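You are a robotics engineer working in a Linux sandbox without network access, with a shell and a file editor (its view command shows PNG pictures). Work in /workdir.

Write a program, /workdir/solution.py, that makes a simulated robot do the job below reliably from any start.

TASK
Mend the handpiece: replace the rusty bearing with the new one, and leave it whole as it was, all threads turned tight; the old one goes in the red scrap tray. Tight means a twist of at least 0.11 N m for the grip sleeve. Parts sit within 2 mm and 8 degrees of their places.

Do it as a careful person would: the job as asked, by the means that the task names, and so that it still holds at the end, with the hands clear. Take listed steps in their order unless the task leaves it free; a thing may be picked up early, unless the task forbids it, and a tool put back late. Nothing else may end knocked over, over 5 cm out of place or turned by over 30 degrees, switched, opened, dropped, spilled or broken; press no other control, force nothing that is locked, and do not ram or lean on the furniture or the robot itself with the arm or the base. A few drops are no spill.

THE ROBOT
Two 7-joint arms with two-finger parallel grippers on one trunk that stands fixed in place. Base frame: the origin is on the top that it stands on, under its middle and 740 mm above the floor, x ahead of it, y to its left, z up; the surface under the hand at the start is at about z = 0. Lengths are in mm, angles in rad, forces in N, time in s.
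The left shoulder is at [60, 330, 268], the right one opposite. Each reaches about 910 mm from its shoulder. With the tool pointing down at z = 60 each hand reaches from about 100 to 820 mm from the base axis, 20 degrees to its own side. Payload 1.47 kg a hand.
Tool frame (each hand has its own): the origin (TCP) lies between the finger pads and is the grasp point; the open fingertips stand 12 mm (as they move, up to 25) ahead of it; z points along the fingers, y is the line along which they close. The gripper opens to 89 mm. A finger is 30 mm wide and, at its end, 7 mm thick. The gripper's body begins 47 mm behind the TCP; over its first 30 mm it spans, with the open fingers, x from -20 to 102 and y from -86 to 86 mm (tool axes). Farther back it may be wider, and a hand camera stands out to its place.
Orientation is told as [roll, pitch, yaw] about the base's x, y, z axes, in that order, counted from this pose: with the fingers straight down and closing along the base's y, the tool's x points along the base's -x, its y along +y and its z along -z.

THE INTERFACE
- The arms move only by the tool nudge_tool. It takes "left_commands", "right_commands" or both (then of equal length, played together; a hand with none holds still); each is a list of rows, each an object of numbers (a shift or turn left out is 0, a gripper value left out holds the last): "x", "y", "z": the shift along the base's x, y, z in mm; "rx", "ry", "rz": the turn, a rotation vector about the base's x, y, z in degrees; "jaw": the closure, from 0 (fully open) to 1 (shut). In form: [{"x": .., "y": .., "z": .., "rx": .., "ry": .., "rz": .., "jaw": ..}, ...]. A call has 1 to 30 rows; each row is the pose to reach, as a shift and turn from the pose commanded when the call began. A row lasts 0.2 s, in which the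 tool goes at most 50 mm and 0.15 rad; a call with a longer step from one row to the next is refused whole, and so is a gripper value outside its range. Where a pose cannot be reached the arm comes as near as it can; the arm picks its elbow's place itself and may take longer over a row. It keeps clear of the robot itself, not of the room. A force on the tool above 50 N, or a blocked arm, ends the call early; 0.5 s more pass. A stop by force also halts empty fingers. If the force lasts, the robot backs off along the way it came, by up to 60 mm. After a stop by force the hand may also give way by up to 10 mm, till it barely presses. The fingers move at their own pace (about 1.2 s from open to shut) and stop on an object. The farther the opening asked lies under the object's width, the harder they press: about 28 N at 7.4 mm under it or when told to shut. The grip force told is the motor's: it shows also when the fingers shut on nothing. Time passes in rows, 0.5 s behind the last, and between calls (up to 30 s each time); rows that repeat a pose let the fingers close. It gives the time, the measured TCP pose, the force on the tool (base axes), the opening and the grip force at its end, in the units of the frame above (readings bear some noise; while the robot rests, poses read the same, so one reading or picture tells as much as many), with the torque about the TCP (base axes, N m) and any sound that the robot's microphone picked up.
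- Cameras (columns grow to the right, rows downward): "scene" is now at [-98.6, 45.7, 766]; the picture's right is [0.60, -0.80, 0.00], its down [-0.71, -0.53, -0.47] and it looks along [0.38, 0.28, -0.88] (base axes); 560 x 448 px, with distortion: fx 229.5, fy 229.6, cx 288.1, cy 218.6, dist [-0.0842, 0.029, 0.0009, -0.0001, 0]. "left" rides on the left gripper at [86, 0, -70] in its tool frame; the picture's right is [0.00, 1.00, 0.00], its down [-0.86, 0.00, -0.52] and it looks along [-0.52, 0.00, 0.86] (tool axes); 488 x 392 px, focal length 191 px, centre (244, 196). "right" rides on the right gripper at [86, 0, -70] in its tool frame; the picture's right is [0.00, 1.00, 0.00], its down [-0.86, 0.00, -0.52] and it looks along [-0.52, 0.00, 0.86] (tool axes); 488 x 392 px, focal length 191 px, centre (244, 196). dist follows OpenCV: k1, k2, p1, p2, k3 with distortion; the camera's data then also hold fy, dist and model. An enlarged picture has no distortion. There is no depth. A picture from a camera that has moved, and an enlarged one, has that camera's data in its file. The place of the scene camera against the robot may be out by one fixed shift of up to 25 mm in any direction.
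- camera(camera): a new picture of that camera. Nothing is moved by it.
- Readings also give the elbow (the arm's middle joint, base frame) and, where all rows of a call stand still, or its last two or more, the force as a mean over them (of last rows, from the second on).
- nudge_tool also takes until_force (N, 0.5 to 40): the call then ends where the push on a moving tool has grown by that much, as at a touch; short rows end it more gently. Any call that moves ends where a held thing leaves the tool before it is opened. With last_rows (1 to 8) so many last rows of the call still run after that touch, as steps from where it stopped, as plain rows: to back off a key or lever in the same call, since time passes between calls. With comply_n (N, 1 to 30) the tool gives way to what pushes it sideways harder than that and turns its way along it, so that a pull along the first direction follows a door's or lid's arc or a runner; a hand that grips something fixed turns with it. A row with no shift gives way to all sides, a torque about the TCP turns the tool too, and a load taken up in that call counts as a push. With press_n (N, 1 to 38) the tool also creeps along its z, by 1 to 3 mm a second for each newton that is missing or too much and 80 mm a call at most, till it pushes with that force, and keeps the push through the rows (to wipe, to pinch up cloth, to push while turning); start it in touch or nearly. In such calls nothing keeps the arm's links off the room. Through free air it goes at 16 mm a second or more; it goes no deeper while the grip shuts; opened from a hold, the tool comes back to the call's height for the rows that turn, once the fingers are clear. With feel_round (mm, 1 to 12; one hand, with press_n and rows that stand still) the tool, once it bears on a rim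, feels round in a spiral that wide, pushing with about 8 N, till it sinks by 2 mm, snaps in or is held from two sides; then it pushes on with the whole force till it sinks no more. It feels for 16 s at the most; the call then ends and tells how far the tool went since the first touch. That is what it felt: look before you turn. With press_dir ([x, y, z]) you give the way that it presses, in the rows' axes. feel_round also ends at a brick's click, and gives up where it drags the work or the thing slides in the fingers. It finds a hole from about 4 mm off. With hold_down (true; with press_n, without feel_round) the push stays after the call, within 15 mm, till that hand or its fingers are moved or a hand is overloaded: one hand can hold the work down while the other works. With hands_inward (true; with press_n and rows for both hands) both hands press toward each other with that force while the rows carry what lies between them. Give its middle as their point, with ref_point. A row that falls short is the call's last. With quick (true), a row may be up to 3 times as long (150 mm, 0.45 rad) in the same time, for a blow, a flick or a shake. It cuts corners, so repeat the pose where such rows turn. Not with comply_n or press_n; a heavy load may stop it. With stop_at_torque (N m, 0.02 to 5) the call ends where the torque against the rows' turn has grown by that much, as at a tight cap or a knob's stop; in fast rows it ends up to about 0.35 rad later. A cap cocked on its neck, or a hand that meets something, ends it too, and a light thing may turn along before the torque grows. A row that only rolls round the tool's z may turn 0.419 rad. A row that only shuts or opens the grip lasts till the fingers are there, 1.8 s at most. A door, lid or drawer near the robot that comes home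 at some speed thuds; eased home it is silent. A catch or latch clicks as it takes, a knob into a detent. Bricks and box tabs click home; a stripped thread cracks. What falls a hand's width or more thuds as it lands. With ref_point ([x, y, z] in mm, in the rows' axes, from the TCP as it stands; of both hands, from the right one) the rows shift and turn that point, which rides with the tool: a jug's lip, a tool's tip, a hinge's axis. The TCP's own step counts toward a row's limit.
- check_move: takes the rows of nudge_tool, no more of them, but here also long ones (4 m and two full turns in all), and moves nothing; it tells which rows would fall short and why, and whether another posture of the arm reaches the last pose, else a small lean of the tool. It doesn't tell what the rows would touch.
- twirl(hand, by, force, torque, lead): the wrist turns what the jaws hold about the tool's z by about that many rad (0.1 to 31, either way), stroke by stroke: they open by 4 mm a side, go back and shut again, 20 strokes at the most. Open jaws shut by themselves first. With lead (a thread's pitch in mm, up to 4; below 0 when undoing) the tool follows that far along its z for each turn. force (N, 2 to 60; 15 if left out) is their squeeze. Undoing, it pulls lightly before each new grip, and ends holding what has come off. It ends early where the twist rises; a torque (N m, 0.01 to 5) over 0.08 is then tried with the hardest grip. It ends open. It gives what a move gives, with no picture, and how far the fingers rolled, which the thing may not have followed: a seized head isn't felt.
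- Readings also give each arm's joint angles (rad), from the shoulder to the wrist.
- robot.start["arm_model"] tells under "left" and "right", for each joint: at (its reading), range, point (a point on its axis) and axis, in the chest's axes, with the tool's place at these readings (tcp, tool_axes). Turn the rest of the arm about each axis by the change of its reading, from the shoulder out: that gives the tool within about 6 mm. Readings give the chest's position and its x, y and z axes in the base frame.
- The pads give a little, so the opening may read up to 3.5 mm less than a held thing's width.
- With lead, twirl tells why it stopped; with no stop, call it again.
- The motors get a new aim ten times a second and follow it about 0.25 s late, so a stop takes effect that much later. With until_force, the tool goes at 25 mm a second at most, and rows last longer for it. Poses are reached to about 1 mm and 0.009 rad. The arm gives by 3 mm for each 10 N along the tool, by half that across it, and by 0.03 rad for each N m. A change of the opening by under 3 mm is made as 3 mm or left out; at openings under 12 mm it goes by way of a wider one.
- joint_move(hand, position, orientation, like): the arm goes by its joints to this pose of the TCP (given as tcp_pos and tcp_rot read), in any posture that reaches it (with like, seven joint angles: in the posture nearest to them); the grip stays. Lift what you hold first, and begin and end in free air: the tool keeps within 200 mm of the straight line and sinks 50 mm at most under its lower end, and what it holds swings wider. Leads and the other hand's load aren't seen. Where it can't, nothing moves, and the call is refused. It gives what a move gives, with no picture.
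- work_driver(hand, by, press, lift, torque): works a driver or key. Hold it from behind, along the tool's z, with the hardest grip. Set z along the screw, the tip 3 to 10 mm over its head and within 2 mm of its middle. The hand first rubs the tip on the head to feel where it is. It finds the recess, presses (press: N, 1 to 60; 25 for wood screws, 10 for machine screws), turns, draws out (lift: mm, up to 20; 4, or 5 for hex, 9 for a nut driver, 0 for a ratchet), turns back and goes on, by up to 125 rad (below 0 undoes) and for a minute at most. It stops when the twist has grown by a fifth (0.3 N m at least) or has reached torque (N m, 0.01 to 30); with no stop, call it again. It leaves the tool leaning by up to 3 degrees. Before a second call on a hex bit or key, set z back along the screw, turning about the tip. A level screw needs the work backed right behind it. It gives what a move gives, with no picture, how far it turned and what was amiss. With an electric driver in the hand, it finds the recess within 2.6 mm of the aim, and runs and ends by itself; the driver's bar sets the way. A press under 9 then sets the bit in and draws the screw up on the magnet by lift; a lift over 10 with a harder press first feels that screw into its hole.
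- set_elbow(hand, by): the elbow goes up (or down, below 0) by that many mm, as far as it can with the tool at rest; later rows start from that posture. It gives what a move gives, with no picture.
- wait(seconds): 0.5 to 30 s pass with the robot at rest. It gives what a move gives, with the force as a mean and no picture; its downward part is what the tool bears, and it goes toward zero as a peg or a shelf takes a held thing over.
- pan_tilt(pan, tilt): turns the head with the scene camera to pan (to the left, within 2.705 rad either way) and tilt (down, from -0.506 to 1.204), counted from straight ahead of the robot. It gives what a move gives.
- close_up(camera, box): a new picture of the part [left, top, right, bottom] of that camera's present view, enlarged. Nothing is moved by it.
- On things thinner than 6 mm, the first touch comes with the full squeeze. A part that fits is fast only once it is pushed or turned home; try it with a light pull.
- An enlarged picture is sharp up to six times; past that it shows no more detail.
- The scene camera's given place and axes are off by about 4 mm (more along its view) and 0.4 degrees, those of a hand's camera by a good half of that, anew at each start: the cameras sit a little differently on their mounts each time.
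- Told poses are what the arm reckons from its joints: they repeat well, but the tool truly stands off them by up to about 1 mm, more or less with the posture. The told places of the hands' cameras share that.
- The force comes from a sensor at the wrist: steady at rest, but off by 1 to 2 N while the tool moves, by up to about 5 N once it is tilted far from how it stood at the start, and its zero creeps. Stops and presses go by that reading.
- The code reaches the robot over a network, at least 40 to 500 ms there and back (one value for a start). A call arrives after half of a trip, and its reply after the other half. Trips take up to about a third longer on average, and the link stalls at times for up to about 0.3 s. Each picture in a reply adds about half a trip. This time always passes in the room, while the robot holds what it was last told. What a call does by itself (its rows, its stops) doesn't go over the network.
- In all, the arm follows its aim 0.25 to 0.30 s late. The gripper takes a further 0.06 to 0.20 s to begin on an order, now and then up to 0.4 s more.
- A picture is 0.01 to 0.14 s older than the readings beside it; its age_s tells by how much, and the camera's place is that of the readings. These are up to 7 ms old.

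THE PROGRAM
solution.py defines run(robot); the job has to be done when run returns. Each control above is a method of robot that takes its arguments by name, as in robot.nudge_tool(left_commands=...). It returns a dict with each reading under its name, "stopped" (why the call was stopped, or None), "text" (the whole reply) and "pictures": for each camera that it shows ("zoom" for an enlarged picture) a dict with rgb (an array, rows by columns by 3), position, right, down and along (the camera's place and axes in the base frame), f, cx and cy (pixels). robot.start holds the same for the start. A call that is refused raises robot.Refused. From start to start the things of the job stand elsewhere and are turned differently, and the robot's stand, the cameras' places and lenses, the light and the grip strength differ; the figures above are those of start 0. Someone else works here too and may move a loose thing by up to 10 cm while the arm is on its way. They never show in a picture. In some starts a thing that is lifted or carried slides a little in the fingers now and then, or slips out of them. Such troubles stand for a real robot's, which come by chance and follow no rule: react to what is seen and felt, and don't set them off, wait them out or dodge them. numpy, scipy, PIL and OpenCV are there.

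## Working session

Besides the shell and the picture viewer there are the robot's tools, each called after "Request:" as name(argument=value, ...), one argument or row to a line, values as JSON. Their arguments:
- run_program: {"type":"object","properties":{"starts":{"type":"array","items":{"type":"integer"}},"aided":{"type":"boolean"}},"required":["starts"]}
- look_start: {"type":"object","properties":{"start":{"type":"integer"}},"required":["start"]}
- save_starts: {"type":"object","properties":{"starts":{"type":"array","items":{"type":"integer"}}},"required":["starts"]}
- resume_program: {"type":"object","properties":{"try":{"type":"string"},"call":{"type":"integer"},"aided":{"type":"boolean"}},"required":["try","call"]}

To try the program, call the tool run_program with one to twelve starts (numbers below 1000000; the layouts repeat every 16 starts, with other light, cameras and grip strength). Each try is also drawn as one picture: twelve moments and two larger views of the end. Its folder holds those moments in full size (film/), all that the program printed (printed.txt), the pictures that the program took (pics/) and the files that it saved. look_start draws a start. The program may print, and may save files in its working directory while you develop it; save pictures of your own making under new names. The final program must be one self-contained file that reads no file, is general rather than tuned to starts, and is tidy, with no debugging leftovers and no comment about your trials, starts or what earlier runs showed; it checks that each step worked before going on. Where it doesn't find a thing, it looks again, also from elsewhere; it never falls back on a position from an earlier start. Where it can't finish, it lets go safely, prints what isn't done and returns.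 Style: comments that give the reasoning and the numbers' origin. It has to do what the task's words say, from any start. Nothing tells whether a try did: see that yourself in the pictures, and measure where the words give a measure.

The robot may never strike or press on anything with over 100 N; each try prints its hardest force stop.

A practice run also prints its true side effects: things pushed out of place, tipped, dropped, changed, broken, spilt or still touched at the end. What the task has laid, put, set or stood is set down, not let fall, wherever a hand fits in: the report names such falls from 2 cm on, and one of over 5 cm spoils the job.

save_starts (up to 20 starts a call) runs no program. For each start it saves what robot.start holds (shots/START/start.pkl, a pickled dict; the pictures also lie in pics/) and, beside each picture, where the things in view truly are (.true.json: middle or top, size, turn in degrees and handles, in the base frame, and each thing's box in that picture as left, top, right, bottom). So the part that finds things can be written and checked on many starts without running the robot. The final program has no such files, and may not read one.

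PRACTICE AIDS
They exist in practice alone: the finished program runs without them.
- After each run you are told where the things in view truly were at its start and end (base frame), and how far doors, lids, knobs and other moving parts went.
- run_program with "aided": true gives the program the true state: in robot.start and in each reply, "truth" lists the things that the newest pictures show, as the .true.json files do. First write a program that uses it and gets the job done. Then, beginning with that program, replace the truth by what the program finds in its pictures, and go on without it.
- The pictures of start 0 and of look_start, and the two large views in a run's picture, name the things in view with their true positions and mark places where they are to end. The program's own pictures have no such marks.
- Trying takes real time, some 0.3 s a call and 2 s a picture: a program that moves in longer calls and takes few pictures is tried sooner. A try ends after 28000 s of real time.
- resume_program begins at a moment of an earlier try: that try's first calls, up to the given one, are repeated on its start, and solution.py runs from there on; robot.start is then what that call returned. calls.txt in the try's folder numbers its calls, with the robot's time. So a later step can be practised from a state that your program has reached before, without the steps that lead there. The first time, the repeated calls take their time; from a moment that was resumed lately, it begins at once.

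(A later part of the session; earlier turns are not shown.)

```bash
cd /workdir && grep -v "^view" runs/075_start93/log.txt | sed -n 50,200p | cut -c1-170
```

```text
  l t1080 c43 [357.1, 161.7, 238.6] b56 tilt [-2.0, 1.0] F [0.4, -0.1, 0.2] q137 [0.3, 0.2, 1.4] w 26.4 
  l t1082 c44 [335.3, 216.8, 237.9] b69 tilt [0.0, -4.0] F [0.6, 0.3, 0.3] q137 [0.3, 0.1, 1.5] w 26.4 
  l t1083 c45 [335.6, 216.4, 238.1] b69 tilt [-1.0, -2.0] F [0.6, 0.1, 0.5] q137 [0.3, 0.1, 1.5] w 26.4 
speck [333.36, 210.3, 0.0] [335.12, 216.81, 6.5] 0.86
  l t1092 c48 [335.4, 216.5, 237.9] b-108 tilt [1.0, -3.0] F [0.4, -0.1, 0.3] q137 [1.0, -0.5, -1.2] w 26.4 
  l t1093 c49 [335.4, 216.5, 237.9] b-108 tilt [0.0, -2.0] F [0.3, -0.1, 0.3] q137 [1.0, -0.5, -1.2] w 26.4 
  l t1097 c51 [335.2, 216.6, 237.6] b-22 tilt [0.0, 0.0] F [0.2, 0.2, 0.3] q137 [0.6, -0.2, 0.1] w 26.4 
  l t1099 c52 [335.3, 217.2, 110.3] b-22 tilt [0.0, 0.0] F [0.3, 0.0, 0.3] q137 [0.6, -0.3, 0.1] w 26.4 
  l t1102 c54 [334.4, 217.1, 237.8] b-22 tilt [1.0, -0.0] F [0.3, 0.0, -0.2] q137 [0.6, -0.2, 0.1] w 26.4 
  l t1106 c55 [334.8, 216.7, 237.7] b64 tilt [0.0, 0.0] F [0.4, 0.0, 0.1] q137 [0.3, 0.1, 1.5] w 26.4 
  l t1107 c56 [334.9, 216.8, 237.7] b64 tilt [0.0, 0.0] F [0.2, 0.0, 0.0] q137 [0.3, 0.1, 1.4] w 26.4 
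tray fit [351.45, 202.35, 0.0] 47.16 0.84
stance [334.82, 216.92, 29.0] -0.36 0.0 80 -91.33 -13.99
  l t1117 c60 [340.6, 211.9, 238.2] b-43 tilt [3.0, 0.0] F [0.3, 0.1, 0.4] q137 [0.7, -0.3, -0.2] w 26.4 
  l t1118 c61 [335.3, 216.9, 238.0] b-43 tilt [3.0, 0.0] F [0.2, -0.2, 0.2] q137 [0.7, -0.3, -0.2] w 26.4 
  l t1119 c62 [328.8, 221.6, 237.7] b-43 tilt [3.0, 0.0] F [0.1, 0.1, 0.2] q137 [0.7, -0.3, -0.2] w 26.4 
  l t1121 c63 [328.8, 221.5, 237.7] b-43 tilt [1.0, 1.0] F [0.2, 0.0, 0.3] q137 [0.7, -0.3, -0.2] w 21.6 
  l t1122 c64 [328.4, 222.4, 237.7] b-43 tilt [1.0, 1.0] F [0.2, 0.0, 0.2] q137 [0.7, -0.3, -0.2] w 21.6 
  l t1129 c65 [328.7, 223.0, 94.0] b-43 tilt [1.0, 1.0] F [0.2, 0.0, 0.5] q137 [0.7, -0.3, -0.2] w 21.6 
  l t1131 c66 [328.6, 222.4, 64.1] b-43 tilt [1.0, 1.0] F [0.2, -0.1, 0.4] q137 [0.7, -0.4, -0.2] w 21.6 
   TRUE rusty bearing [351, 199, 7] tilt 0
  l t1134 c67 [329.1, 222.4, 45.2] b-43 tilt [1.0, 1.0] F [0.1, 0.2, 1.3] q137 [0.7, -0.4, -0.2] w 21.6 
  l t1136 c68 [328.5, 222.4, 238.0] b-43 tilt [3.0, 0.0] F [0.3, 0.0, 0.4] q137 [0.7, -0.2, -0.2] w 21.6 
  l t1137 c69 [343.2, 209.1, 237.5] b-43 tilt [-0.0, 3.0] F [0.0, 0.2, 0.5] q137 [0.7, -0.2, -0.2] w 21.6 
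  l t1138 c70 [326.7, 224.4, 238.1] b-43 tilt [3.0, 0.0] F [0.1, 0.1, 0.3] q137 [0.7, -0.2, -0.2] w 21.6 
  l t1140 c71 [326.9, 224.2, 238.1] b-43 tilt [1.0, 1.0] F [0.2, 0.1, 0.3] q137 [0.7, -0.2, -0.2] w 21.6 
TROUBLE there is no room for the hand at [327. 224.  64.]
==== step recover new bearing 4
  l t1144 c74 [335.0, 217.1, 238.2] b-114 tilt [-4.0, 4.0] F [0.2, 0.3, 0.5] q137 [1.0, -0.5, -1.3] w 21.6 
  l t1145 c75 [335.0, 217.2, 238.2] b-114 tilt [-4.0, 4.0] F [0.3, 0.3, 0.4] q137 [1.0, -0.5, -1.3] w 21.6 
speck [332.82, 212.92, 0.0] [335.19, 216.79, 6.5] 0.93
  l t1149 c78 [335.1, 217.2, 238.2] b-108 tilt [-4.0, 3.0] F [0.1, 0.1, 0.3] q137 [1.0, -0.5, -1.2] w 21.6 
  l t1150 c79 [335.1, 217.2, 238.3] b-108 tilt [-3.0, 2.0] F [0.0, 0.2, 0.3] q137 [1.0, -0.5, -1.2] w 21.6 
  l t1154 c81 [335.4, 217.0, 238.0] b-22 tilt [-3.0, -1.0] F [0.2, -0.1, 0.2] q137 [0.6, -0.2, 0.1] w 21.6 
  l t1156 c82 [335.4, 216.9, 110.1] b-22 tilt [-4.0, -1.0] F [0.1, 0.0, 0.3] q137 [0.6, -0.2, 0.1] w 21.6 
  l t1159 c84 [335.2, 216.7, 238.6] b-22 tilt [0.0, 0.0] F [0.2, 0.3, 0.5] q137 [0.6, -0.2, 0.1] w 21.6 
  l t1163 c85 [335.5, 216.7, 237.6] b64 tilt [1.0, -3.0] F [0.4, 0.0, 0.3] q137 [0.3, 0.1, 1.4] w 21.6 
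  l t1164 c86 [335.5, 216.7, 237.6] b64 tilt [0.0, -4.0] F [0.3, 0.0, 0.0] q137 [0.3, 0.1, 1.4] w 21.6 
tray fit [351.96, 202.16, 0.0] 47.03 0.86
stance [335.29, 216.78, 29.0] -0.36 0.0 80 -89.14 -13.55
  l t1174 c90 [341.0, 211.5, 237.8] b-43 tilt [-4.0, 1.0] F [0.2, 0.1, 0.1] q137 [0.7, -0.2, -0.2] w 21.6 
  l t1175 c91 [335.4, 216.6, 237.7] b-43 tilt [-4.0, 1.0] F [0.3, 0.0, 0.2] q137 [0.7, -0.2, -0.2] w 21.6 
  l t1176 c92 [329.6, 222.0, 237.7] b-43 tilt [-4.0, 1.0] F [0.2, 0.0, 0.2] q137 [0.7, -0.2, -0.2] w 21.6 
  l t1178 c93 [329.7, 221.9, 237.8] b-43 tilt [-4.0, 1.0] F [0.0, 0.0, 0.3] q137 [0.7, -0.2, -0.2] w 21.6 
  l t1179 c94 [329.6, 222.1, 237.9] b-43 tilt [1.0, -6.0] F [0.1, 0.2, 0.4] q137 [0.7, -0.2, -0.2] w 21.6 
  l t1186 c95 [329.3, 222.4, 94.3] b-43 tilt [1.0, -6.0] F [0.2, 0.0, -0.2] q137 [0.7, -0.3, -0.2] w 21.6 
  l t1188 c96 [329.5, 222.3, 64.6] b-43 tilt [2.0, -5.0] F [0.4, -0.2, 0.4] q137 [0.7, -0.3, -0.3] w 21.6 
   TRUE scrap [352, 201, 4] tilt None; red scrap tray [352, 201, 10] tilt 0
  l t1191 c97 [329.5, 222.3, 45.2] b-43 tilt [1.0, -4.0] F [0.0, 0.2, 0.9] q137 [0.7, -0.4, -0.3] w 21.6 
  l t1193 c98 [329.4, 222.1, 238.4] b-43 tilt [4.0, -1.0] F [0.3, 0.2, 0.3] q137 [0.7, -0.2, -0.2] w 21.6 
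  l t1194 c99 [343.2, 208.9, 238.1] b-43 tilt [0.0, 0.0] F [0.3, 0.0, 0.5] q137 [0.7, -0.2, -0.2] w 21.6 
  l t1195 c100 [327.4, 224.6, 237.8] b-43 tilt [2.0, -2.0] F [0.5, 0.0, 0.1] q137 [0.7, -0.2, -0.2] w 21.6 
  l t1196 c101 [327.6, 224.4, 237.8] b-43 tilt [1.0, -1.0] F [0.4, -0.1, 0.3] q137 [0.7, -0.2, -0.2] w 21.6 
TROUBLE there is no room for the hand at [327. 224.  64.]
==== step recover new bearing 3
  l t1201 c104 [335.5, 216.7, 237.6] b-114 tilt [-2.0, 1.0] F [0.3, -0.2, 0.2] q137 [1.0, -0.5, -1.3] w 21.6 
  l t1202 c105 [335.5, 216.7, 237.6] b-114 tilt [-2.0, 1.0] F [0.3, -0.2, 0.3] q137 [1.0, -0.5, -1.3] w 21.6 
speck [333.29, 212.78, 0.0] [335.31, 216.52, 6.5] 0.93
  l t1206 c108 [335.5, 216.8, 237.6] b-108 tilt [-2.0, 1.0] F [0.2, 0.2, 0.2] q137 [0.9, -0.5, -1.2] w 21.6 
  l t1207 c109 [335.5, 216.7, 237.7] b-108 tilt [-2.0, 1.0] F [0.3, 0.3, 0.3] q137 [0.9, -0.5, -1.2] w 21.6 
  l t1211 c111 [335.1, 216.5, 238.0] b-22 tilt [-1.0, 0.0] F [0.5, 0.2, 0.2] q137 [0.6, -0.2, 0.1] w 21.6 
  l t1214 c112 [335.3, 216.5, 110.1] b-22 tilt [-1.0, 0.0] F [0.3, -0.2, 0.4] q137 [0.6, -0.2, 0.1] w 21.6 
  l t1216 c114 [334.5, 216.7, 238.1] b-22 tilt [0.0, 0.0] F [0.2, 0.0, 0.0] q137 [0.6, -0.2, 0.1] w 21.6 
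  l t1220 c115 [335.1, 216.7, 238.6] b64 tilt [-1.0, -2.0] F [0.3, -0.1, 0.1] q137 [0.3, 0.1, 1.4] w 21.6 
  l t1221 c116 [335.2, 216.7, 238.5] b64 tilt [-0.0, -1.0] F [0.4, -0.1, 0.3] q137 [0.3, 0.1, 1.4] w 21.6 
tray fit [351.91, 202.29, 0.0] 47.01 0.86
stance [335.3, 216.73, 29.0] -0.36 0.0 80 -89.06 -13.53
  l t1231 c120 [341.4, 211.3, 237.9] b-43 tilt [-1.0, 1.0] F [0.1, 0.2, 0.2] q137 [0.7, -0.2, -0.2] w 21.6 
  l t1232 c121 [335.5, 216.5, 238.1] b-43 tilt [1.0, 1.0] F [0.3, 0.0, 0.3] q137 [0.7, -0.2, -0.2] w 21.6 
  l t1234 c122 [330.0, 222.0, 237.7] b-43 tilt [1.0, 1.0] F [0.5, -0.1, 0.2] q137 [0.7, -0.2, -0.2] w 21.6 
  l t1235 c123 [330.1, 221.8, 237.9] b-43 tilt [-0.0, 3.0] F [0.5, -0.1, 0.2] q137 [0.7, -0.2, -0.2] w 21.6 
  l t1236 c124 [330.1, 221.8, 237.9] b-43 tilt [-1.0, 1.0] F [0.4, -0.2, 0.2] q137 [0.7, -0.2, -0.2] w 21.6 
  l t1243 c125 [329.3, 222.4, 93.6] b-43 tilt [-1.0, 1.0] F [0.5, 0.2, 0.2] q137 [0.6, -0.3, -0.2] w 21.6 
  l t1245 c126 [329.4, 222.7, 64.2] b-43 tilt [-1.0, 1.0] F [0.2, 0.0, 0.3] q137 [0.7, -0.3, -0.3] w 21.6 
   TRUE new bearing [336, 217, 7] tilt 0
  l t1248 c127 [329.7, 222.0, 45.2] b-43 tilt [-1.0, 1.0] F [0.4, 0.1, 0.7] q137 [0.7, -0.3, -0.3] w 21.6 
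  l t1250 c128 [329.6, 222.1, 238.4] b-43 tilt [1.0, 1.0] F [0.5, 0.3, 0.3] q137 [0.6, -0.2, -0.2] w 21.6 
  l t1252 c129 [343.4, 208.1, 237.8] b-43 tilt [-0.0, 3.0] F [0.4, 0.3, 0.3] q137 [0.6, -0.2, -0.2] w 21.6 
  l t1253 c130 [327.6, 225.1, 237.8] b-43 tilt [1.0, 1.0] F [0.3, 0.0, 0.4] q137 [0.6, -0.2, -0.2] w 21.6 
  l t1254 c131 [327.8, 224.9, 237.8] b-43 tilt [-0.0, 3.0] F [0.4, -0.1, 0.4] q137 [0.6, -0.2, -0.2] w 21.6 
TROUBLE there is no room for the hand at [327. 224.  64.]
==== step recover new bearing 2
  l t1258 c134 [334.7, 216.6, 237.8] b-114 tilt [-6.0, 3.0] F [0.5, 0.6, 0.5] q137 [0.9, -0.5, -1.3] w 21.6 
  l t1259 c135 [334.6, 216.8, 237.8] b-114 tilt [-6.0, 3.0] F [0.6, 0.4, 0.4] q137 [0.9, -0.5, -1.3] w 21.6 
speck [335.3, 214.73, 0.0] [335.85, 216.24, 6.5] 0.91
  l t1263 c138 [335.7, 216.7, 238.0] b-108 tilt [-3.0, -0.0] F [0.3, 0.0, 0.3] q137 [0.9, -0.4, -1.2] w 21.6 
  l t1264 c139 [335.7, 216.7, 238.0] b-108 tilt [-3.0, -2.0] F [0.2, -0.1, 0.3] q137 [0.9, -0.4, -1.2] w 21.6 
  l t1268 c141 [335.9, 216.6, 237.8] b-22 tilt [-1.0, -4.0] F [0.2, 0.0, -0.1] q137 [0.6, -0.2, 0.1] w 21.6 
  l t1270 c142 [336.1, 216.3, 110.3] b-22 tilt [-1.0, -4.0] F [0.4, 0.2, 0.4] q137 [0.6, -0.2, 0.1] w 21.6 
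  l t1273 c144 [335.4, 216.3, 238.3] b-22 tilt [2.0, 1.0] F [0.4, 0.3, 0.1] q137 [0.6, -0.1, 0.1] w 21.6 
  l t1276 c145 [335.6, 215.8, 238.5] b64 tilt [0.0, 0.0] F [0.2, 0.3, 0.5] q137 [0.2, 0.1, 1.4] w 21.6 
  l t1278 c146 [335.5, 215.8, 238.5] b64 tilt [0.0, 0.0] F [0.3, 0.2, 0.3] q137 [0.2, 0.1, 1.4] w 21.6 
tray fit [352.44, 202.05, 0.0] 47.06 0.88
stance [335.83, 216.67, 29.0] -0.36 0.0 80 -86.41 -13.0
  l t1288 c150 [342.0, 211.1, 238.0] b-43 tilt [1.0, 1.0] F [0.2, 0.3, 0.1] q137 [0.6, -0.2, -0.2] w 21.6 
  l t1289 c151 [335.8, 216.6, 237.6] b-43 tilt [1.0, 1.0] F [0.2, 0.2, 0.3] q137 [0.6, -0.2, -0.2] w 21.6 
  l t1290 c152 [329.6, 222.4, 237.6] b-43 tilt [3.0, 0.0] F [0.2, 0.1, 0.2] q137 [0.6, -0.2, -0.2] w 21.6 
  l t1291 c153 [329.7, 222.2, 237.6] b-43 tilt [1.0, 1.0] F [0.2, 0.1, 0.2] q137 [0.6, -0.2, -0.2] w 21.6 
  l t1293 c154 [329.7, 222.2, 237.6] b-43 tilt [1.0, 1.0] F [0.1, 0.1, 0.3] q137 [0.6, -0.2, -0.2] w 21.6 
  l t1300 c155 [329.8, 222.6, 93.7] b-43 tilt [1.0, 1.0] F [0.4, 0.2, 0.2] q137 [0.6, -0.3, -0.2] w 21.6 
  l t1302 c156 [329.9, 222.4, 64.2] b-43 tilt [1.0, 1.0] F [0.5, 0.0, 0.8] q137 [0.6, -0.3, -0.3] w 21.6 
   TRUE new bearing [336, 216, 7] tilt 0
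  l t1305 c157 [329.9, 222.5, 45.2] b-43 tilt [1.0, 1.0] F [0.3, 0.0, 1.2] q137 [0.6, -0.3, -0.3] w 21.6 
  l t1307 c158 [329.7, 222.1, 237.6] b-43 tilt [4.0, 2.0] F [0.4, 0.0, 0.2] q137 [0.6, -0.2, -0.2] w 21.6 
  l t1308 c159 [344.6, 208.7, 238.3] b-43 tilt [1.0, 1.0] F [0.2, 0.2, 0.2] q137 [0.6, -0.2, -0.2] w 21.6 
  l t1309 c160 [327.1, 224.5, 237.4] b-43 tilt [-4.0, -6.0] F [0.2, 0.1, 0.5] q137 [0.6, -0.2, -0.2] w 21.6 
  l t1310 c161 [327.3, 224.3, 237.4] b-43 tilt [-6.0, -4.0] F [0.2, 0.1, 0.5] q137 [0.6, -0.2, -0.2] w 21.6 
  l t1312 c162 [327.2, 224.2, 237.5] b-43 tilt [1.0, 1.0] F [0.1, 0.1, 0.6] q137 [0.6, -0.2, -0.2] w 21.6 
  l t1318 c163 [328.0, 223.9, 94.3] b-43 tilt [1.0, 1.0] F [0.2, 0.3, 0.6] q137 [0.6, -0.3, -0.3] w 21.6 
  l t1321 c164 [327.4, 224.4, 64.1] b-43 tilt [1.0, 1.0] F [0.1, 0.0, 0.4] q137 [0.6, -0.3, -0.3] w 21.6 
   TRUE rusty bearing [352, 198, 7] tilt 0; scrap [352, 200, 4] tilt None; red scrap tray [352, 200, 10] tilt 0
  l t1324 c165 [328.3, 224.0, 45.2] b-43 tilt [1.0, 1.0] F [-0.1, -0.1, 1.6] q137 [0.6, -0.3, -0.3] w 21.6 
TROUBLE the fingers do not come down beside the new bearing
   TRUE scrap [353, 200, 4] tilt None; red scrap tray [353, 200, 10] tilt 0
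  l t1325 c166 [328.4, 224.0, 45.2] b-43 tilt [1.0, 1.0] F [-0.1, 0.1, 1.3] q137 [0.6, -0.3, -0.3] w 21.6 
  l t1328 c168 [327.4, 224.5, 237.9] b-43 tilt [4.0, 0.0] F [0.3, -0.1, 0.3] q137 [0.6, -0.2, -0.3] w 21.6 
==== step recover new bearing 1
  l t1329 c169 [327.5, 224.5, 237.8] b-43 tilt [1.0, 1.0] F [0.2, 0.0, 0.1] q137 [0.6, -0.2, -0.3] w 21.6 
  l t1333 c171 [336.3, 217.0, 237.9] b-114 tilt [-1.0, 6.0] F [0.1, 0.2, 0.6] q137 [0.9, -0.4, -1.3] w 21.6 
  l t1334 c172 [336.3, 217.1, 237.8] b-114 tilt [-1.0, 6.0] F [0.1, 0.2, 0.6] q137 [0.9, -0.4, -1.3] w 21.6 
speck [333.83, 212.67, 0.0] [336.29, 216.05, 6.5] 0.93
  l t1338 c175 [336.2, 215.4, 238.1] b-108 tilt [-0.0, 5.0] F [0.3, 0.0, 0.5] q137 [0.9, -0.4, -1.3] w 21.6 
  l t1339 c176 [336.1, 215.4, 238.1] b-108 tilt [-1.0, 3.0] F [0.3, 0.0, 0.4] q137 [0.9, -0.4, -1.3] w 21.6 
  l t1343 c178 [337.0, 215.9, 238.0] b-22 tilt [-1.0, -3.0] F [0.2, -0.2, 0.7] q137 [0.5, -0.1, 0.1] w 21.6 
  l t1346 c179 [336.3, 216.1, 110.0] b-22 tilt [-3.0, -2.0] F [0.3, 0.2, 0.4] q137 [0.5, -0.2, 0.1] w 21.6 
  l t1348 c181 [335.7, 216.1, 238.5] b-22 tilt [0.0, 1.0] F [0.3, -0.2, 0.0] q137 [0.5, -0.1, 0.1] w 21.6 
  l t1351 c182 [336.2, 215.9, 237.5] b64 tilt [-3.0, -2.0] F [0.2, -0.4, 0.2] q137 [0.2, 0.2, 1.4] w 21.6 
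  l t1353 c183 [336.2, 216.0, 237.4] b63 tilt [-3.0, -1.0] F [0.1, -0.3, 0.2] q137 [0.2, 0.2, 1.4] w 21.6 
tray fit [353.21, 201.89, 0.0] 47.09 0.88
stance [336.38, 216.42, 29.0] 2.78 0.0 80 -83.67 -12.39
  l t1362 c187 [330.0, 222.0, 238.1] b137 tilt [-1.0, -1.0] F [0.1, 0.0, 0.2] q137 [-0.1, 0.4, 2.5] w 21.6 
  l t1363 c188 [330.0, 221.9, 237.9] b137 tilt [-1.0, -1.0] F [0.1, -0.1, 0.3] q137 [-0.1, 0.4, 2.5] w 21.6 
  l t1364 c189 [330.0, 221.9, 238.0] b137 tilt [-1.0, -1.0] F [0.1, 0.0, 0.2] q137 [-0.1, 0.4, 2.5] w 21.6 
  l t1371 c190 [330.1, 221.9, 94.2] b137 tilt [-2.0, -1.0] F [0.2, 0.0, 0.3] q137 [-0.1, 0.5, 2.5] w 21.6 
  l t1374 c191 [330.8, 222.3, 63.6] b137 tilt [-2.0, -1.0] F [0.1, 0.1, 0.8] q137 [-0.1, 0.6, 2.5] w 21.6 
   TRUE new bearing [337, 216, 7] tilt 0; rusty bearing [353, 198, 7] tilt 0
  l t1376 c192 [331.2, 221.8, 45.4] b137 tilt [-2.0, -1.0] F [0.4, 0.0, 1.1] q137 [-0.2, 0.6, 2.6] w 21.6 
  l t1379 c193 [330.2, 222.0, 238.2] b137 tilt [-1.0, -1.0] F [0.4, -0.1, 0.4] q137 [-0.1, 0.4, 2.5] w 21.6 
  l t1380 c194 [336.6, 216.0, 237.5] b137 tilt [-2.0, -1.0] F [0.0, -0.3, 0.5] q137 [-0.1, 0.4, 2.5] w 21.6 
  l t1381 c195 [342.3, 210.6, 237.4] b137 tilt [2.0, 2.0] F [0.0, 0.0, 0.3] q137 [-0.1, 0.4, 2.5] w 21.6 
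  l t1382 c196 [328.2, 224.0, 238.0] b137 tilt [3.0, 0.0] F [0.3, -0.3, 0.5] q137 [-0.1, 0.4, 2.5] w 21.6 
  l t1384 c197 [328.5, 223.8, 238.2] b137 tilt [1.0, 1.0] F [0.4, -0.3, 0.4] q137 [-0.1, 0.4, 2.5] w 21.6 
  l t1385 c198 [328.5, 223.9, 238.2] b137 tilt [1.0, 1.0] F [0.2, -0.3, 0.5] q137 [-0.1, 0.4, 2.5] w 21.6 
  l t1392 c199 [328.2, 224.3, 93.6] b137 tilt [1.0, 1.0] F [0.5, -0.2, 0.6] q137 [-0.1, 0.6, 2.5] w 21.6 
  l t1394 c200 [328.8, 224.2, 64.1] b137 tilt [1.0, 1.0] F [0.1, -0.1, 0.4] q137 [-0.2, 0.6, 2.5] w 21.6 
   TRUE scrap [354, 200, 4] tilt None; red scrap tray [354, 200, 10] tilt 0
  l t1397 c201 [329.2, 223.5, 45.2] b137 tilt [1.0, 1.0] F [-0.1, 0.2, 1.5] q137 [-0.2, 0.6, 2.6] w 21.6 
  l t1399 c202 [328.2, 224.3, 238.1] b137 tilt [3.0, 0.0] F [0.0, 0.2, 0.3] q137 [-0.1, 0.4, 2.5] w 21.6 
  l t1400 c203 [344.9, 207.8, 237.9] b137 tilt [-1.0, 2.0] F [0.1, 0.2, 0.5] q137 [-0.1, 0.5, 2.5] w 21.6 
TROUBLE the fingers do not come down beside the new bearing
  l t1402 c204 [344.6, 208.2, 237.7] b137 tilt [1.0, 1.0] F [0.1, 0.3, 0.6] q137 [-0.1, 0.5, 2.5] w 21.6 
```

```bash
cd /workdir && ./py dev/final.py && awk 'length>120' solution.py | head; grep -n "LOG\|#DEV\|RESUME\|KEEP" solution.py | head; wc -l solution.py; python3 -m pyflakes solution.py; cp solution.py dev/final_076.py; rm -rf dev/src_076; cp -r src dev/src_076; diff dev/final_063.py solution.py | head -150
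```

```text
unused edges eye
once __call__
1743 lines
1742 solution.py
692a693,696
> # Steps to try after a miss, toward the camera and across. A picture tells the first less well, so they come first.
> ASIDE = sorted(((x, y) for x in range(-2, 3) for y in range(-2, 3) if 0 < x * x + y * y < 6),
>                key=lambda step: step[0] ** 2 + 2 * step[1] ** 2)
> 
1080c1084
<     def ease(self, shift, limit, wring=0.0):
---
>     def ease(self, shift, limit, wring=0.0, strokes=60):
1090c1094
<         for stroke in range(60):
---
>         for stroke in itertools.count():
1095c1099
<             if done or (stroke > 2 and spare < 3 and heights[-1] - heights[-4] < 0.5):
---
>             if done or stroke == strokes or (stroke > 2 and spare < 3 and heights[-1] - heights[-4] < 0.5):
1207,1210c1211,1224
<     def feel_in(self, mouth, tool, pitch, eased):
<         """Lower the held part 5 mm into or over a mouth. From its rim, look anew and try again, then a little aside."""
<         for radius, angle in [(0, 0)] * 2 + [(1, k * 1.05) for k in range(6)] + [(2, k * 0.63) for k in range(10)]:
<             if self.held is BUR and mouth[2] == SPINDLE_TOP and lean_of(tool) > -STEEP:
---
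>     def enter(self):
>         """Wring the held part, which touches the spindle's top, 3 mm farther. Returns whether it goes."""
>         if self.held is not NEW:
>             return self.ease(-3, 8, wring=0.4)
>         # A bearing is a tight fit from the start. Caught by the chamfers, it sinks about 2 mm in two strokes.
>         # If it does not, it stands on the rim, and more strokes would roll it off.
>         return self.ease(-1.2, 15, wring=0.4, strokes=2) and self.ease(-2, 15, wring=0.4)
> 
>     def feel_in(self, mouth, tool, pitch):
>         """Lower the held part 5 mm into or over a mouth. From its rim, look anew and try again a little aside."""
>         spindle = mouth[2] == SPINDLE_TOP
>         # A miss may swivel the bur, so it gets a second try in the middle.
>         for x, y in [(0, 0)] * (2 if self.held is BUR else 1) + ASIDE:
>             if self.held is BUR and spindle and lean_of(tool) > -STEEP:
1212c1226
<             aside = pitch * radius * toward(bearing_of(tool) + angle)
---
>             aside = turn(bearing_of(tool) * UP) @ [pitch * x, pitch * y, 0]
1216c1230
<             if met is None or (eased and self.ease(-3, eased, wring=0.4)):
---
>             if met is None or (spindle and self.enter()):
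1347,1348c1361
<         # The chamfers catch a part that is up to 0.9 mm off. A bearing is a tight fit from the start.
<         self.feel_in(at(self.axis, SPINDLE_TOP), tool, 1.0, 15 if part is NEW else 8)
---
>         self.feel_in(at(self.axis, SPINDLE_TOP), tool, 1.0)    # the chamfers catch a part that is up to 0.9 mm off
1471c1484
<         self.feel_in(at(place, BLOCK_TOP), tool, 2.0, 0)    # the funnel catches a tip that is up to 1.6 mm off
---
>         self.feel_in(at(place, BLOCK_TOP), tool, 2.0)    # the funnel catches a tip that is up to 1.6 mm off
1484c1497,1498
<         if self.see_standing(OLD, at(place, TRAY_FLOOR), 14) is None:
---
>         self.parked[OLD] = self.see_standing(OLD, at(place, TRAY_FLOOR), 14)
>         if self.parked[OLD] is None:
1536a1551,1564
>     def square_to_wall(self, place):
>         """The two rolls of the wrist that close the fingers along the tray's wall, if that stands beside a place."""
>         def outside():
>             return np.abs((place - self.tray.origin) @ self.tray.axes)[:2] - TRAY.half
> 
>         if outside().max() < 30:
>             view = self.arm.look(at(self.tray.origin, TRAY.height), 70)
>             found = fit(view, alone(TRAY), self.tray, [10, 10, 0, 0, 0, 0.2])
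>             self.tray = found if found.match > 0.3 else self.tray
>         if not -25 < outside().max() < 20:
>             return []
>         x, y, _ = self.tray.axes[:, outside().argmax()]
>         return [wrap(math.atan2(side * y, side * x) - self.arm.polar(place)[0]) for side in (1, -1)]
> 
1545a1574,1576
>         # Beside a wall a ring can be taken in one way only: with the fingers' edges along the wall.
>         # The wrist rolls 2.95 rad either way at most.
>         choices = [(roll, 80) for roll in self.square_to_wall(place) if abs(roll) < 2.95 and not part.long]
1547c1578,1579
<             return place, self.stance(place, gaps=gaps), lonely
---
>             choices += [(roll, -2 * abs(roll)) for roll in np.linspace(-2.3, 2.3, 31)]
>             return place, self.best_tool(place, choices, gaps=gaps), lonely
1549,1550c1581
<         # Any other grip serves to bring it into the open. The wrist rolls 2.95 rad either way at most.
<         choices = []
---
>         # Any other grip serves to bring it into the open.
1559a1591,1596
>     def in_sweep(self, pads, tool, opening):
>         """Whether a known part stands where the fingers, 30 mm wide and 7 mm thick, would shut on a place."""
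>         level, half = facing(bearing_of(tool))[:2, :2], np.array([15, opening / 2 + 7])
>         return any(np.linalg.norm(np.maximum(np.abs((foot - pads)[:2] @ level) - half, 0)) < other.shape.radius + 1
>                    for other, foot in self.loose().items())
> 
1566,1567c1603,1604
<         # If a finger lands on something, try farther along.
<         for shift in (8, 11) if lean > 0.1 else (0, -8, 8) if part.long else (-8, 0, 8):
---
>         # If a finger would take a neighbour along, or lands on something, try farther along.
>         for shift in (8, 11) if lean > 0.1 else (0, -8, 8) if part.long else (-8, 0, 8, -11, 11):
1569a1607,1608
>             if self.in_sweep(place - tool @ [shift, 0, 0], tool, opening):
>                 continue
python3.13: No module named pyflakes
```

Request:
run_program(
  starts=[128,129,130,131,132,133,134,135,136,137,138,139],
)

```text
start 128: the program ran to its end; ended at 1048 s after 474 calls; force stops 0; side effects: none; picture: runs/076_start128/film.png
truly, at the start (base frame, mm): new bearing middle [158.0, 237.0, 21.0], turned -82.0 degrees; trimming bur middle [265.0, 172.0, 169.0], turned -90.0 degrees; grip sleeve middle [265.0, 172.0, 118.0], turned -90.0 degrees; dust cap middle [265.0, 172.0, 156.0], turned -90.0 degrees; scrap top [225.0, 88.0, 4.0], turned -18.0 degrees; handpiece leaflet middle [584.0, 172.0, 133.0], turned -90.0 degrees; upper articulator frame middle [403.0, -100.0, 10.0], turned -90.0 degrees; yellow lower cast middle [249.0, -57.0, 17.0], turned -90.0 degrees; red scrap tray middle [225.0, 88.0, 10.0], turned -18.0 degrees; black mounting plate middle [250.0, -152.0, 7.0], turned -90.0 degrees
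truly, at the end (base frame, mm): new bearing middle [265.0, 172.0, 127.0], turned -70.0 degrees; trimming bur middle [265.0, 172.0, 169.0], turned -28.0 degrees; grip sleeve middle [265.0, 172.0, 118.0], turned -154.0 degrees; dust cap middle [265.0, 172.0, 156.0], turned -72.0 degrees; scrap top [225.0, 88.0, 4.0], turned -18.0 degrees; red scrap tray middle [225.0, 88.0, 10.0], turned -18.0 degrees; parts board middle [178.0, 218.0, 13.0], turned -82.0 degrees; handpiece leaflet middle [584.0, 172.0, 133.0], turned -90.0 degrees; yellow lower cast middle [249.0, -57.0, 17.0], turned -90.0 degrees
Done: the new bearing is in, the handpiece is whole and tight, the old bearing is in the tray.

start 129: the program ran to its end; ended at 1010 s after 460 calls; force stops 0; side effects: none; picture: runs/076_start129/film.png
truly, at the start (base frame, mm): new bearing middle [214.0, 293.0, 21.0], turned -110.0 degrees; trimming bur middle [265.0, 172.0, 169.0], turned -90.0 degrees; grip sleeve middle [265.0, 172.0, 118.0], turned -90.0 degrees; dust cap middle [265.0, 172.0, 156.0], turned -90.0 degrees; scrap top [187.0, 152.0, 4.0], turned -180.0 degrees; handpiece leaflet middle [586.0, 171.0, 133.0], turned -90.0 degrees; yellow lower cast middle [249.0, -57.0, 17.0], turned -90.0 degrees; upper articulator frame middle [403.0, -100.0, 10.0], turned -90.0 degrees; red scrap tray middle [187.0, 152.0, 10.0], turned -180.0 degrees; parts board middle [221.0, 266.0, 13.0], turned -110.0 degrees
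truly, at the end (base frame, mm): new bearing middle [265.0, 172.0, 127.0], turned -142.0 degrees; trimming bur middle [265.0, 172.0, 169.0], turned -105.0 degrees; grip sleeve middle [265.0, 172.0, 118.0], turned -74.0 degrees; dust cap middle [265.0, 172.0, 156.0], turned -86.0 degrees; rusty bearing middle [186.0, 152.0, 7.0], turned -50.0 degrees; scrap top [187.0, 152.0, 4.0], turned -180.0 degrees; red scrap tray middle [187.0, 152.0, 10.0], turned -180.0 degrees; parts board middle [222.0, 266.0, 13.0], turned -110.0 degrees; handpiece leaflet middle [586.0, 171.0, 133.0], turned -90.0 degrees
Done: the new bearing is in, the handpiece is whole and tight, the old bearing is in the tray.

start 130: the program ran to its end; ended at 1090 s after 476 calls; force stops 0; side effects: none; picture: runs/076_start130/film.png
truly, at the start (base frame, mm): trimming bur middle [265.0, 172.0, 169.0], turned -90.0 degrees; grip sleeve middle [265.0, 172.0, 118.0], turned -90.0 degrees; dust cap middle [265.0, 172.0, 156.0], turned -90.0 degrees; scrap top [350.0, 180.0, 4.0], turned -91.0 degrees; parts board middle [312.0, 312.0, 13.0], turned -75.0 degrees; red scrap tray middle [350.0, 180.0, 10.0], turned -91.0 degrees
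truly, at the end (base frame, mm): trimming bur middle [265.0, 172.0, 169.0], turned -108.0 degrees; grip sleeve middle [265.0, 172.0, 118.0], turned 48.0 degrees; dust cap middle [265.0, 172.0, 156.0], turned -88.0 degrees; scrap top [350.0, 180.0, 4.0], turned -91.0 degrees; red scrap tray middle [350.0, 180.0, 10.0], turned -91.0 degrees; parts board middle [312.0, 312.0, 13.0], turned -75.0 degrees; handpiece leaflet middle [584.0, 172.0, 133.0], turned -90.0 degrees
Done: the new bearing is in, the handpiece is whole and tight, the old bearing is in the tray.

start 131: the program ran to its end; ended at 1011 s after 513 calls; force stops 0; side effects: none; picture: runs/076_start131/film.png
truly, at the start (base frame, mm): new bearing middle [284.0, 269.0, 21.0], turned -53.0 degrees; trimming bur middle [265.0, 172.0, 169.0], turned -90.0 degrees; grip sleeve middle [265.0, 172.0, 118.0], turned -90.0 degrees; dust cap middle [265.0, 172.0, 156.0], turned -90.0 degrees; scrap top [196.0, 107.0, 4.0], turned 47.0 degrees; yellow lower cast middle [249.0, -57.0, 17.0], turned -90.0 degrees; red scrap tray middle [196.0, 107.0, 10.0], turned 47.0 degrees; upper articulator frame middle [403.0, -100.0, 10.0], turned -90.0 degrees; handpiece leaflet middle [584.0, 172.0, 133.0], turned -90.0 degrees; parts board middle [310.0, 261.0, 13.0], turned -53.0 degrees; black mounting plate middle [250.0, -152.0, 7.0], turned -90.0 degrees
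truly, at the end (base frame, mm): new bearing middle [265.0, 172.0, 127.0], turned -109.0 degrees; trimming bur middle [265.0, 172.0, 169.0], turned -98.0 degrees; grip sleeve middle [265.0, 172.0, 118.0], turned -73.0 degrees; dust cap middle [265.0, 172.0, 156.0], turned 56.0 degrees; scrap top [197.0, 107.0, 4.0], turned 47.0 degrees; red scrap tray middle [197.0, 107.0, 10.0], turned 47.0 degrees; parts board middle [310.0, 261.0, 13.0], turned -53.0 degrees; handpiece leaflet middle [584.0, 172.0, 133.0], turned -90.0 degrees
Done: the new bearing is in, the handpiece is whole and tight, the old bearing is in the tray.

start 132: the program ran to its end; ended at 917 s after 461 calls; force stops 0; side effects: none; picture: runs/076_start132/film.png
truly, at the start (base frame, mm): grip sleeve middle [215.0, 422.0, 118.0], turned -90.0 degrees; dust cap middle [215.0, 422.0, 156.0], turned -90.0 degrees; scrap top [106.0, 592.0, 4.0], turned 3.0 degrees; handpiece leaflet middle [534.0, 422.0, 133.0], turned -90.0 degrees; parts board middle [311.0, 463.0, 13.0], turned -104.0 degrees; red post middle [364.0, -136.0, 50.0], turned -90.0 degrees; lower articulator frame middle [250.0, -20.0, 14.0], turned -90.0 degrees; articulator leaflet middle [579.0, -20.0, 133.0], turned -90.0 degrees
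truly, at the end (base frame, mm): trimming bur middle [215.0, 422.0, 169.0], turned -82.0 degrees; grip sleeve middle [215.0, 422.0, 118.0], turned -117.0 degrees; dust cap middle [215.0, 422.0, 156.0], turned -86.0 degrees; scrap top [106.0, 592.0, 4.0], turned 3.0 degrees; parts board middle [311.0, 463.0, 13.0], turned -104.0 degrees; red scrap tray middle [106.0, 592.0, 10.0], turned 3.0 degrees; handpiece leaflet middle [534.0, 422.0, 133.0], turned -90.0 degrees; flask clamp middle [245.0, -685.0, 103.0], turned -90.0 degrees
Done: the new bearing is in, the handpiece is whole and tight, the old bearing is in the tray.

start 133: the program ran to its end; ended at 971 s after 495 calls; force stops 0; side effects: none; picture: runs/076_start133/film.png
truly, at the start (base frame, mm): new bearing middle [320.0, 312.0, 21.0], turned -75.0 degrees; trimming bur middle [265.0, 172.0, 169.0], turned -90.0 degrees; grip sleeve middle [265.0, 172.0, 118.0], turned -90.0 degrees; dust cap middle [265.0, 172.0, 156.0], turned -90.0 degrees; scrap top [339.0, 105.0, 4.0], turned -142.0 degrees; parts board middle [341.0, 295.0, 13.0], turned -75.0 degrees; red scrap tray middle [339.0, 105.0, 10.0], turned -142.0 degrees; handpiece leaflet middle [618.0, 168.0, 133.0], turned -90.0 degrees; upper articulator frame middle [403.0, -100.0, 10.0], turned -90.0 degrees
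truly, at the end (base frame, mm): new bearing middle [265.0, 172.0, 127.0], turned -100.0 degrees; trimming bur middle [265.0, 172.0, 169.0], turned -105.0 degrees; grip sleeve middle [265.0, 172.0, 118.0], turned -89.0 degrees; dust cap middle [265.0, 172.0, 156.0], turned -108.0 degrees; scrap top [339.0, 105.0, 4.0], turned -142.0 degrees; red scrap tray middle [339.0, 105.0, 10.0], turned -142.0 degrees; parts board middle [341.0, 295.0, 13.0], turned -75.0 degrees
Done: the new bearing is in, the handpiece is whole and tight, the old bearing is in the tray.

start 134: the program ran to its end; ended at 874 s after 450 calls; force stops 0; side effects: none; picture: runs/076_start134/film.png
truly, at the start (base frame, mm): new bearing middle [311.0, 246.0, 21.0], turned -69.0 degrees; trimming bur middle [265.0, 172.0, 169.0], turned -90.0 degrees; grip sleeve middle [265.0, 172.0, 118.0], turned -90.0 degrees; dust cap middle [265.0, 172.0, 156.0], turned -90.0 degrees; scrap top [214.0, 94.0, 4.0], turned 42.0 degrees; handpiece leaflet middle [609.0, 172.0, 133.0], turned -88.0 degrees; upper articulator frame middle [403.0, -100.0, 10.0], turned -90.0 degrees; yellow lower cast middle [249.0, -57.0, 17.0], turned -90.0 degrees
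truly, at the end (base frame, mm): new bearing middle [265.0, 172.0, 127.0], turned -146.0 degrees; trimming bur middle [265.0, 172.0, 169.0], turned -97.0 degrees; grip sleeve middle [265.0, 172.0, 118.0], turned -87.0 degrees; dust cap middle [265.0, 172.0, 156.0], turned -106.0 degrees; scrap top [214.0, 93.0, 4.0], turned 42.0 degrees; parts board middle [334.0, 231.0, 13.0], turned -69.0 degrees; red scrap tray middle [214.0, 93.0, 10.0], turned 42.0 degrees
Done: the new bearing is in, the handpiece is whole and tight, the old bearing is in the tray.

start 135: the program ran to its end; ended at 1086 s after 587 calls; force stops 0; side effects: none; picture: runs/076_start135/film.png
truly, at the start (base frame, mm): trimming bur middle [265.0, 172.0, 169.0], turned -90.0 degrees; grip sleeve middle [265.0, 172.0, 118.0], turned -90.0 degrees; dust cap middle [265.0, 172.0, 156.0], turned -90.0 degrees; scrap top [233.0, 79.0, 4.0], turned -176.0 degrees; handpiece leaflet middle [597.0, 174.0, 133.0], turned -90.0 degrees; upper articulator frame middle [403.0, -100.0, 10.0], turned -90.0 degrees; parts board middle [405.0, 163.0, 13.0], turned -128.0 degrees; yellow lower cast middle [249.0, -57.0, 17.0], turned -90.0 degrees; red scrap tray middle [233.0, 79.0, 10.0], turned -176.0 degrees
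truly, at the end (base frame, mm): trimming bur middle [265.0, 172.0, 169.0], turned 178.0 degrees; grip sleeve middle [265.0, 172.0, 118.0], turned -82.0 degrees; dust cap middle [265.0, 172.0, 156.0], turned 178.0 degrees; scrap top [233.0, 79.0, 4.0], turned -176.0 degrees; red scrap tray middle [233.0, 79.0, 10.0], turned -176.0 degrees; parts board middle [404.0, 162.0, 13.0], turned -128.0 degrees
Done: the new bearing is in, the handpiece is whole and tight, the old bearing is in the tray.

start 136: the program ran to its end; ended at 932 s after 477 calls; force stops 0; side effects: none; picture: runs/076_start136/film.png
truly, at the start (base frame, mm): new bearing middle [211.0, 295.0, 21.0], turned -84.0 degrees; trimming bur middle [265.0, 172.0, 169.0], turned -90.0 degrees; grip sleeve middle [265.0, 172.0, 118.0], turned -90.0 degrees; dust cap middle [265.0, 172.0, 156.0], turned -90.0 degrees; scrap top [302.0, 82.0, 4.0], turned -132.0 degrees; parts board middle [229.0, 275.0, 13.0], turned -84.0 degrees
truly, at the end (base frame, mm): new bearing middle [265.0, 172.0, 127.0], turned -106.0 degrees; trimming bur middle [265.0, 172.0, 169.0], turned -96.0 degrees; grip sleeve middle [265.0, 172.0, 118.0], turned -98.0 degrees; dust cap middle [265.0, 172.0, 156.0], turned -66.0 degrees; scrap top [302.0, 82.0, 4.0], turned -132.0 degrees; red scrap tray middle [302.0, 82.0, 10.0], turned -132.0 degrees; parts board middle [229.0, 275.0, 13.0], turned -84.0 degrees; handpiece leaflet middle [584.0, 172.0, 133.0], turned -90.0 degrees
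Done: the new bearing is in, the handpiece is whole and tight, the old bearing is in the tray.

start 137: the program ran to its end; ended at 931 s after 466 calls; force stops 0; side effects: none; picture: runs/076_start137/film.png
truly, at the start (base frame, mm): trimming bur middle [165.0, 172.0, 169.0], turned -90.0 degrees; grip sleeve middle [165.0, 172.0, 118.0], turned -90.0 degrees; dust cap middle [165.0, 172.0, 156.0], turned -90.0 degrees; scrap top [223.0, 96.0, 4.0], turned -143.0 degrees; handpiece leaflet middle [507.0, 167.0, 133.0], turned -90.0 degrees
truly, at the end (base frame, mm): trimming bur middle [165.0, 172.0, 169.0], turned -79.0 degrees; grip sleeve middle [165.0, 172.0, 118.0], turned -75.0 degrees; dust cap middle [165.0, 172.0, 156.0], turned -92.0 degrees; scrap top [223.0, 96.0, 4.0], turned -143.0 degrees; parts board middle [70.0, 182.0, 13.0], turned -83.0 degrees; red scrap tray middle [223.0, 96.0, 10.0], turned -143.0 degrees; guide pin middle [314.0, -554.0, 61.0], turned -90.0 degrees; plaster mould middle [155.0, -651.0, 14.0], turned -90.0 degrees; gold flask bottom middle [155.0, -773.0, 17.0], turned -90.0 degrees; yellow lower cast middle [149.0, -57.0, 17.0], turned -90.0 degrees
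Done: the new bearing is in, the handpiece is whole and tight, the old bearing is in the tray.

start 138: the program ran to its end; ended at 955 s after 470 calls; force stops 0; side effects: none; picture: runs/076_start138/film.png
truly, at the start (base frame, mm): new bearing middle [319.0, 378.0, 21.0], turned -88.0 degrees; trimming bur middle [265.0, 222.0, 169.0], turned -90.0 degrees; grip sleeve middle [265.0, 222.0, 118.0], turned -90.0 degrees; dust cap middle [265.0, 222.0, 156.0], turned -90.0 degrees; scrap top [180.0, 204.0, 4.0], turned -161.0 degrees; parts board middle [336.0, 357.0, 13.0], turned -88.0 degrees
truly, at the end (base frame, mm): new bearing middle [265.0, 222.0, 127.0], turned -67.0 degrees; trimming bur middle [265.0, 222.0, 169.0], turned -94.0 degrees; grip sleeve middle [265.0, 222.0, 118.0], turned -83.0 degrees; dust cap middle [265.0, 222.0, 156.0], turned -99.0 degrees; rusty bearing middle [174.0, 205.0, 7.0], turned -131.0 degrees; scrap top [180.0, 204.0, 4.0], turned -161.0 degrees; red scrap tray middle [180.0, 204.0, 10.0], turned -161.0 degrees; parts board middle [337.0, 357.0, 13.0], turned -88.0 degrees; handpiece leaflet middle [584.0, 222.0, 133.0], turned -90.0 degrees
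Done: the new bearing is in, the handpiece is whole and tight, the old bearing is in the tray.

start 139: the program ran to its end; ended at 1021 s after 496 calls; force stops 0; side effects: none; picture: runs/076_start139/film.png
truly, at the start (base frame, mm): new bearing middle [323.0, 223.0, 21.0], turned -64.0 degrees; trimming bur middle [265.0, 172.0, 169.0], turned -90.0 degrees; grip sleeve middle [265.0, 172.0, 118.0], turned -90.0 degrees; dust cap middle [265.0, 172.0, 156.0], turned -90.0 degrees; scrap top [228.0, 82.0, 4.0], turned 140.0 degrees; yellow lower cast middle [249.0, -57.0, 17.0], turned -90.0 degrees
truly, at the end (base frame, mm): new bearing middle [265.0, 172.0, 127.0], turned -146.0 degrees; trimming bur middle [265.0, 172.0, 169.0], turned -104.0 degrees; grip sleeve middle [265.0, 172.0, 118.0], turned -78.0 degrees; dust cap middle [265.0, 172.0, 156.0], turned 71.0 degrees; scrap top [228.0, 82.0, 4.0], turned 140.0 degrees; parts board middle [347.0, 210.0, 13.0], turned -64.0 degrees; red scrap tray middle [228.0, 82.0, 10.0], turned 140.0 degrees; handpiece leaflet middle [584.0, 172.0, 133.0], turned -90.0 degrees; yellow lower cast middle [249.0, -57.0, 17.0], turned -90.0 degrees
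Done: the new bearing is in, the handpiece is whole and tight, the old bearing is in the tray.
```

```bash
cd /workdir; cat /tmp/ends.py; ls runs/076_start128 runs/076_start128/film; for s in $(seq 128 139); do echo $s $(grep -c close_up runs/076_start$s/calls.txt) $(wc -l < runs/076_start$s/calls.txt); done
```

```text
import sys; sys.path.insert(0, '/workdir/dev')
import glob, cv2, numpy as np
# last program picture (bur seated) and the picture of the old bearing in the tray, for each try
rows = []
for s in range(104, 116):
    d = '/workdir/runs/063_start%d' % s
    files = sorted(glob.glob(d + '/pics/*_zoom.png'))
    def red(f):
        im = cv2.resize(cv2.imread(f), (60, 48)).astype(float)
        return np.mean((im[..., 2] > 1.35 * im[..., 1]) & (im[..., 2] > 1.35 * im[..., 0]))
    tray = [f for f in files if red(f) > 0.45][-1]
    ims = []
    for f in (files[-1], tray):
        im = cv2.imread(f); im = np.clip(255 * (im / max(np.percentile(im, 99), 1)) ** 0.7, 0, 255).astype(np.uint8)
        im = cv2.resize(im, (293, 235), interpolation=cv2.INTER_AREA); cv2.putText(im, str(s), (2, 14), 0, 0.5, (0, 255, 255)); ims.append(im)
    rows.append(np.vstack(ims))
cv2.imwrite('/workdir/pics/ends.png', np.vstack([np.hstack(rows[:6]), np.hstack(rows[6:])]))
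runs/076_start128:
calls.txt
film
film.png
pics
printed.txt
solution.py

runs/076_start128/film:
00_0s.png
01_40s.png
02_84s.png
03_114s.png
04_163s.png
05_247s.png
06_351s.png
07_488s.png
08_674s.png
09_789s.png
10_925s.png
11_1048s.png
128 71 474
129 71 460
130 70 476
131 72 513
132 70 461
133 75 495
134 70 450
135 89 587
136 71 477
137 70 466
138 70 470
139 71 496
```

```bash
cd /workdir && sed -e "s/range(104, 116)/range(int(sys.argv[2]), int(sys.argv[2]) + 12)/" -e "s#'/workdir/runs/063_start%d' % s#'/workdir/runs/%s_start%d' % (sys.argv[1], s)#" /tmp/ends.py > dev/ends.py && ./py dev/ends.py 076 128
```

```text
(no output)
```

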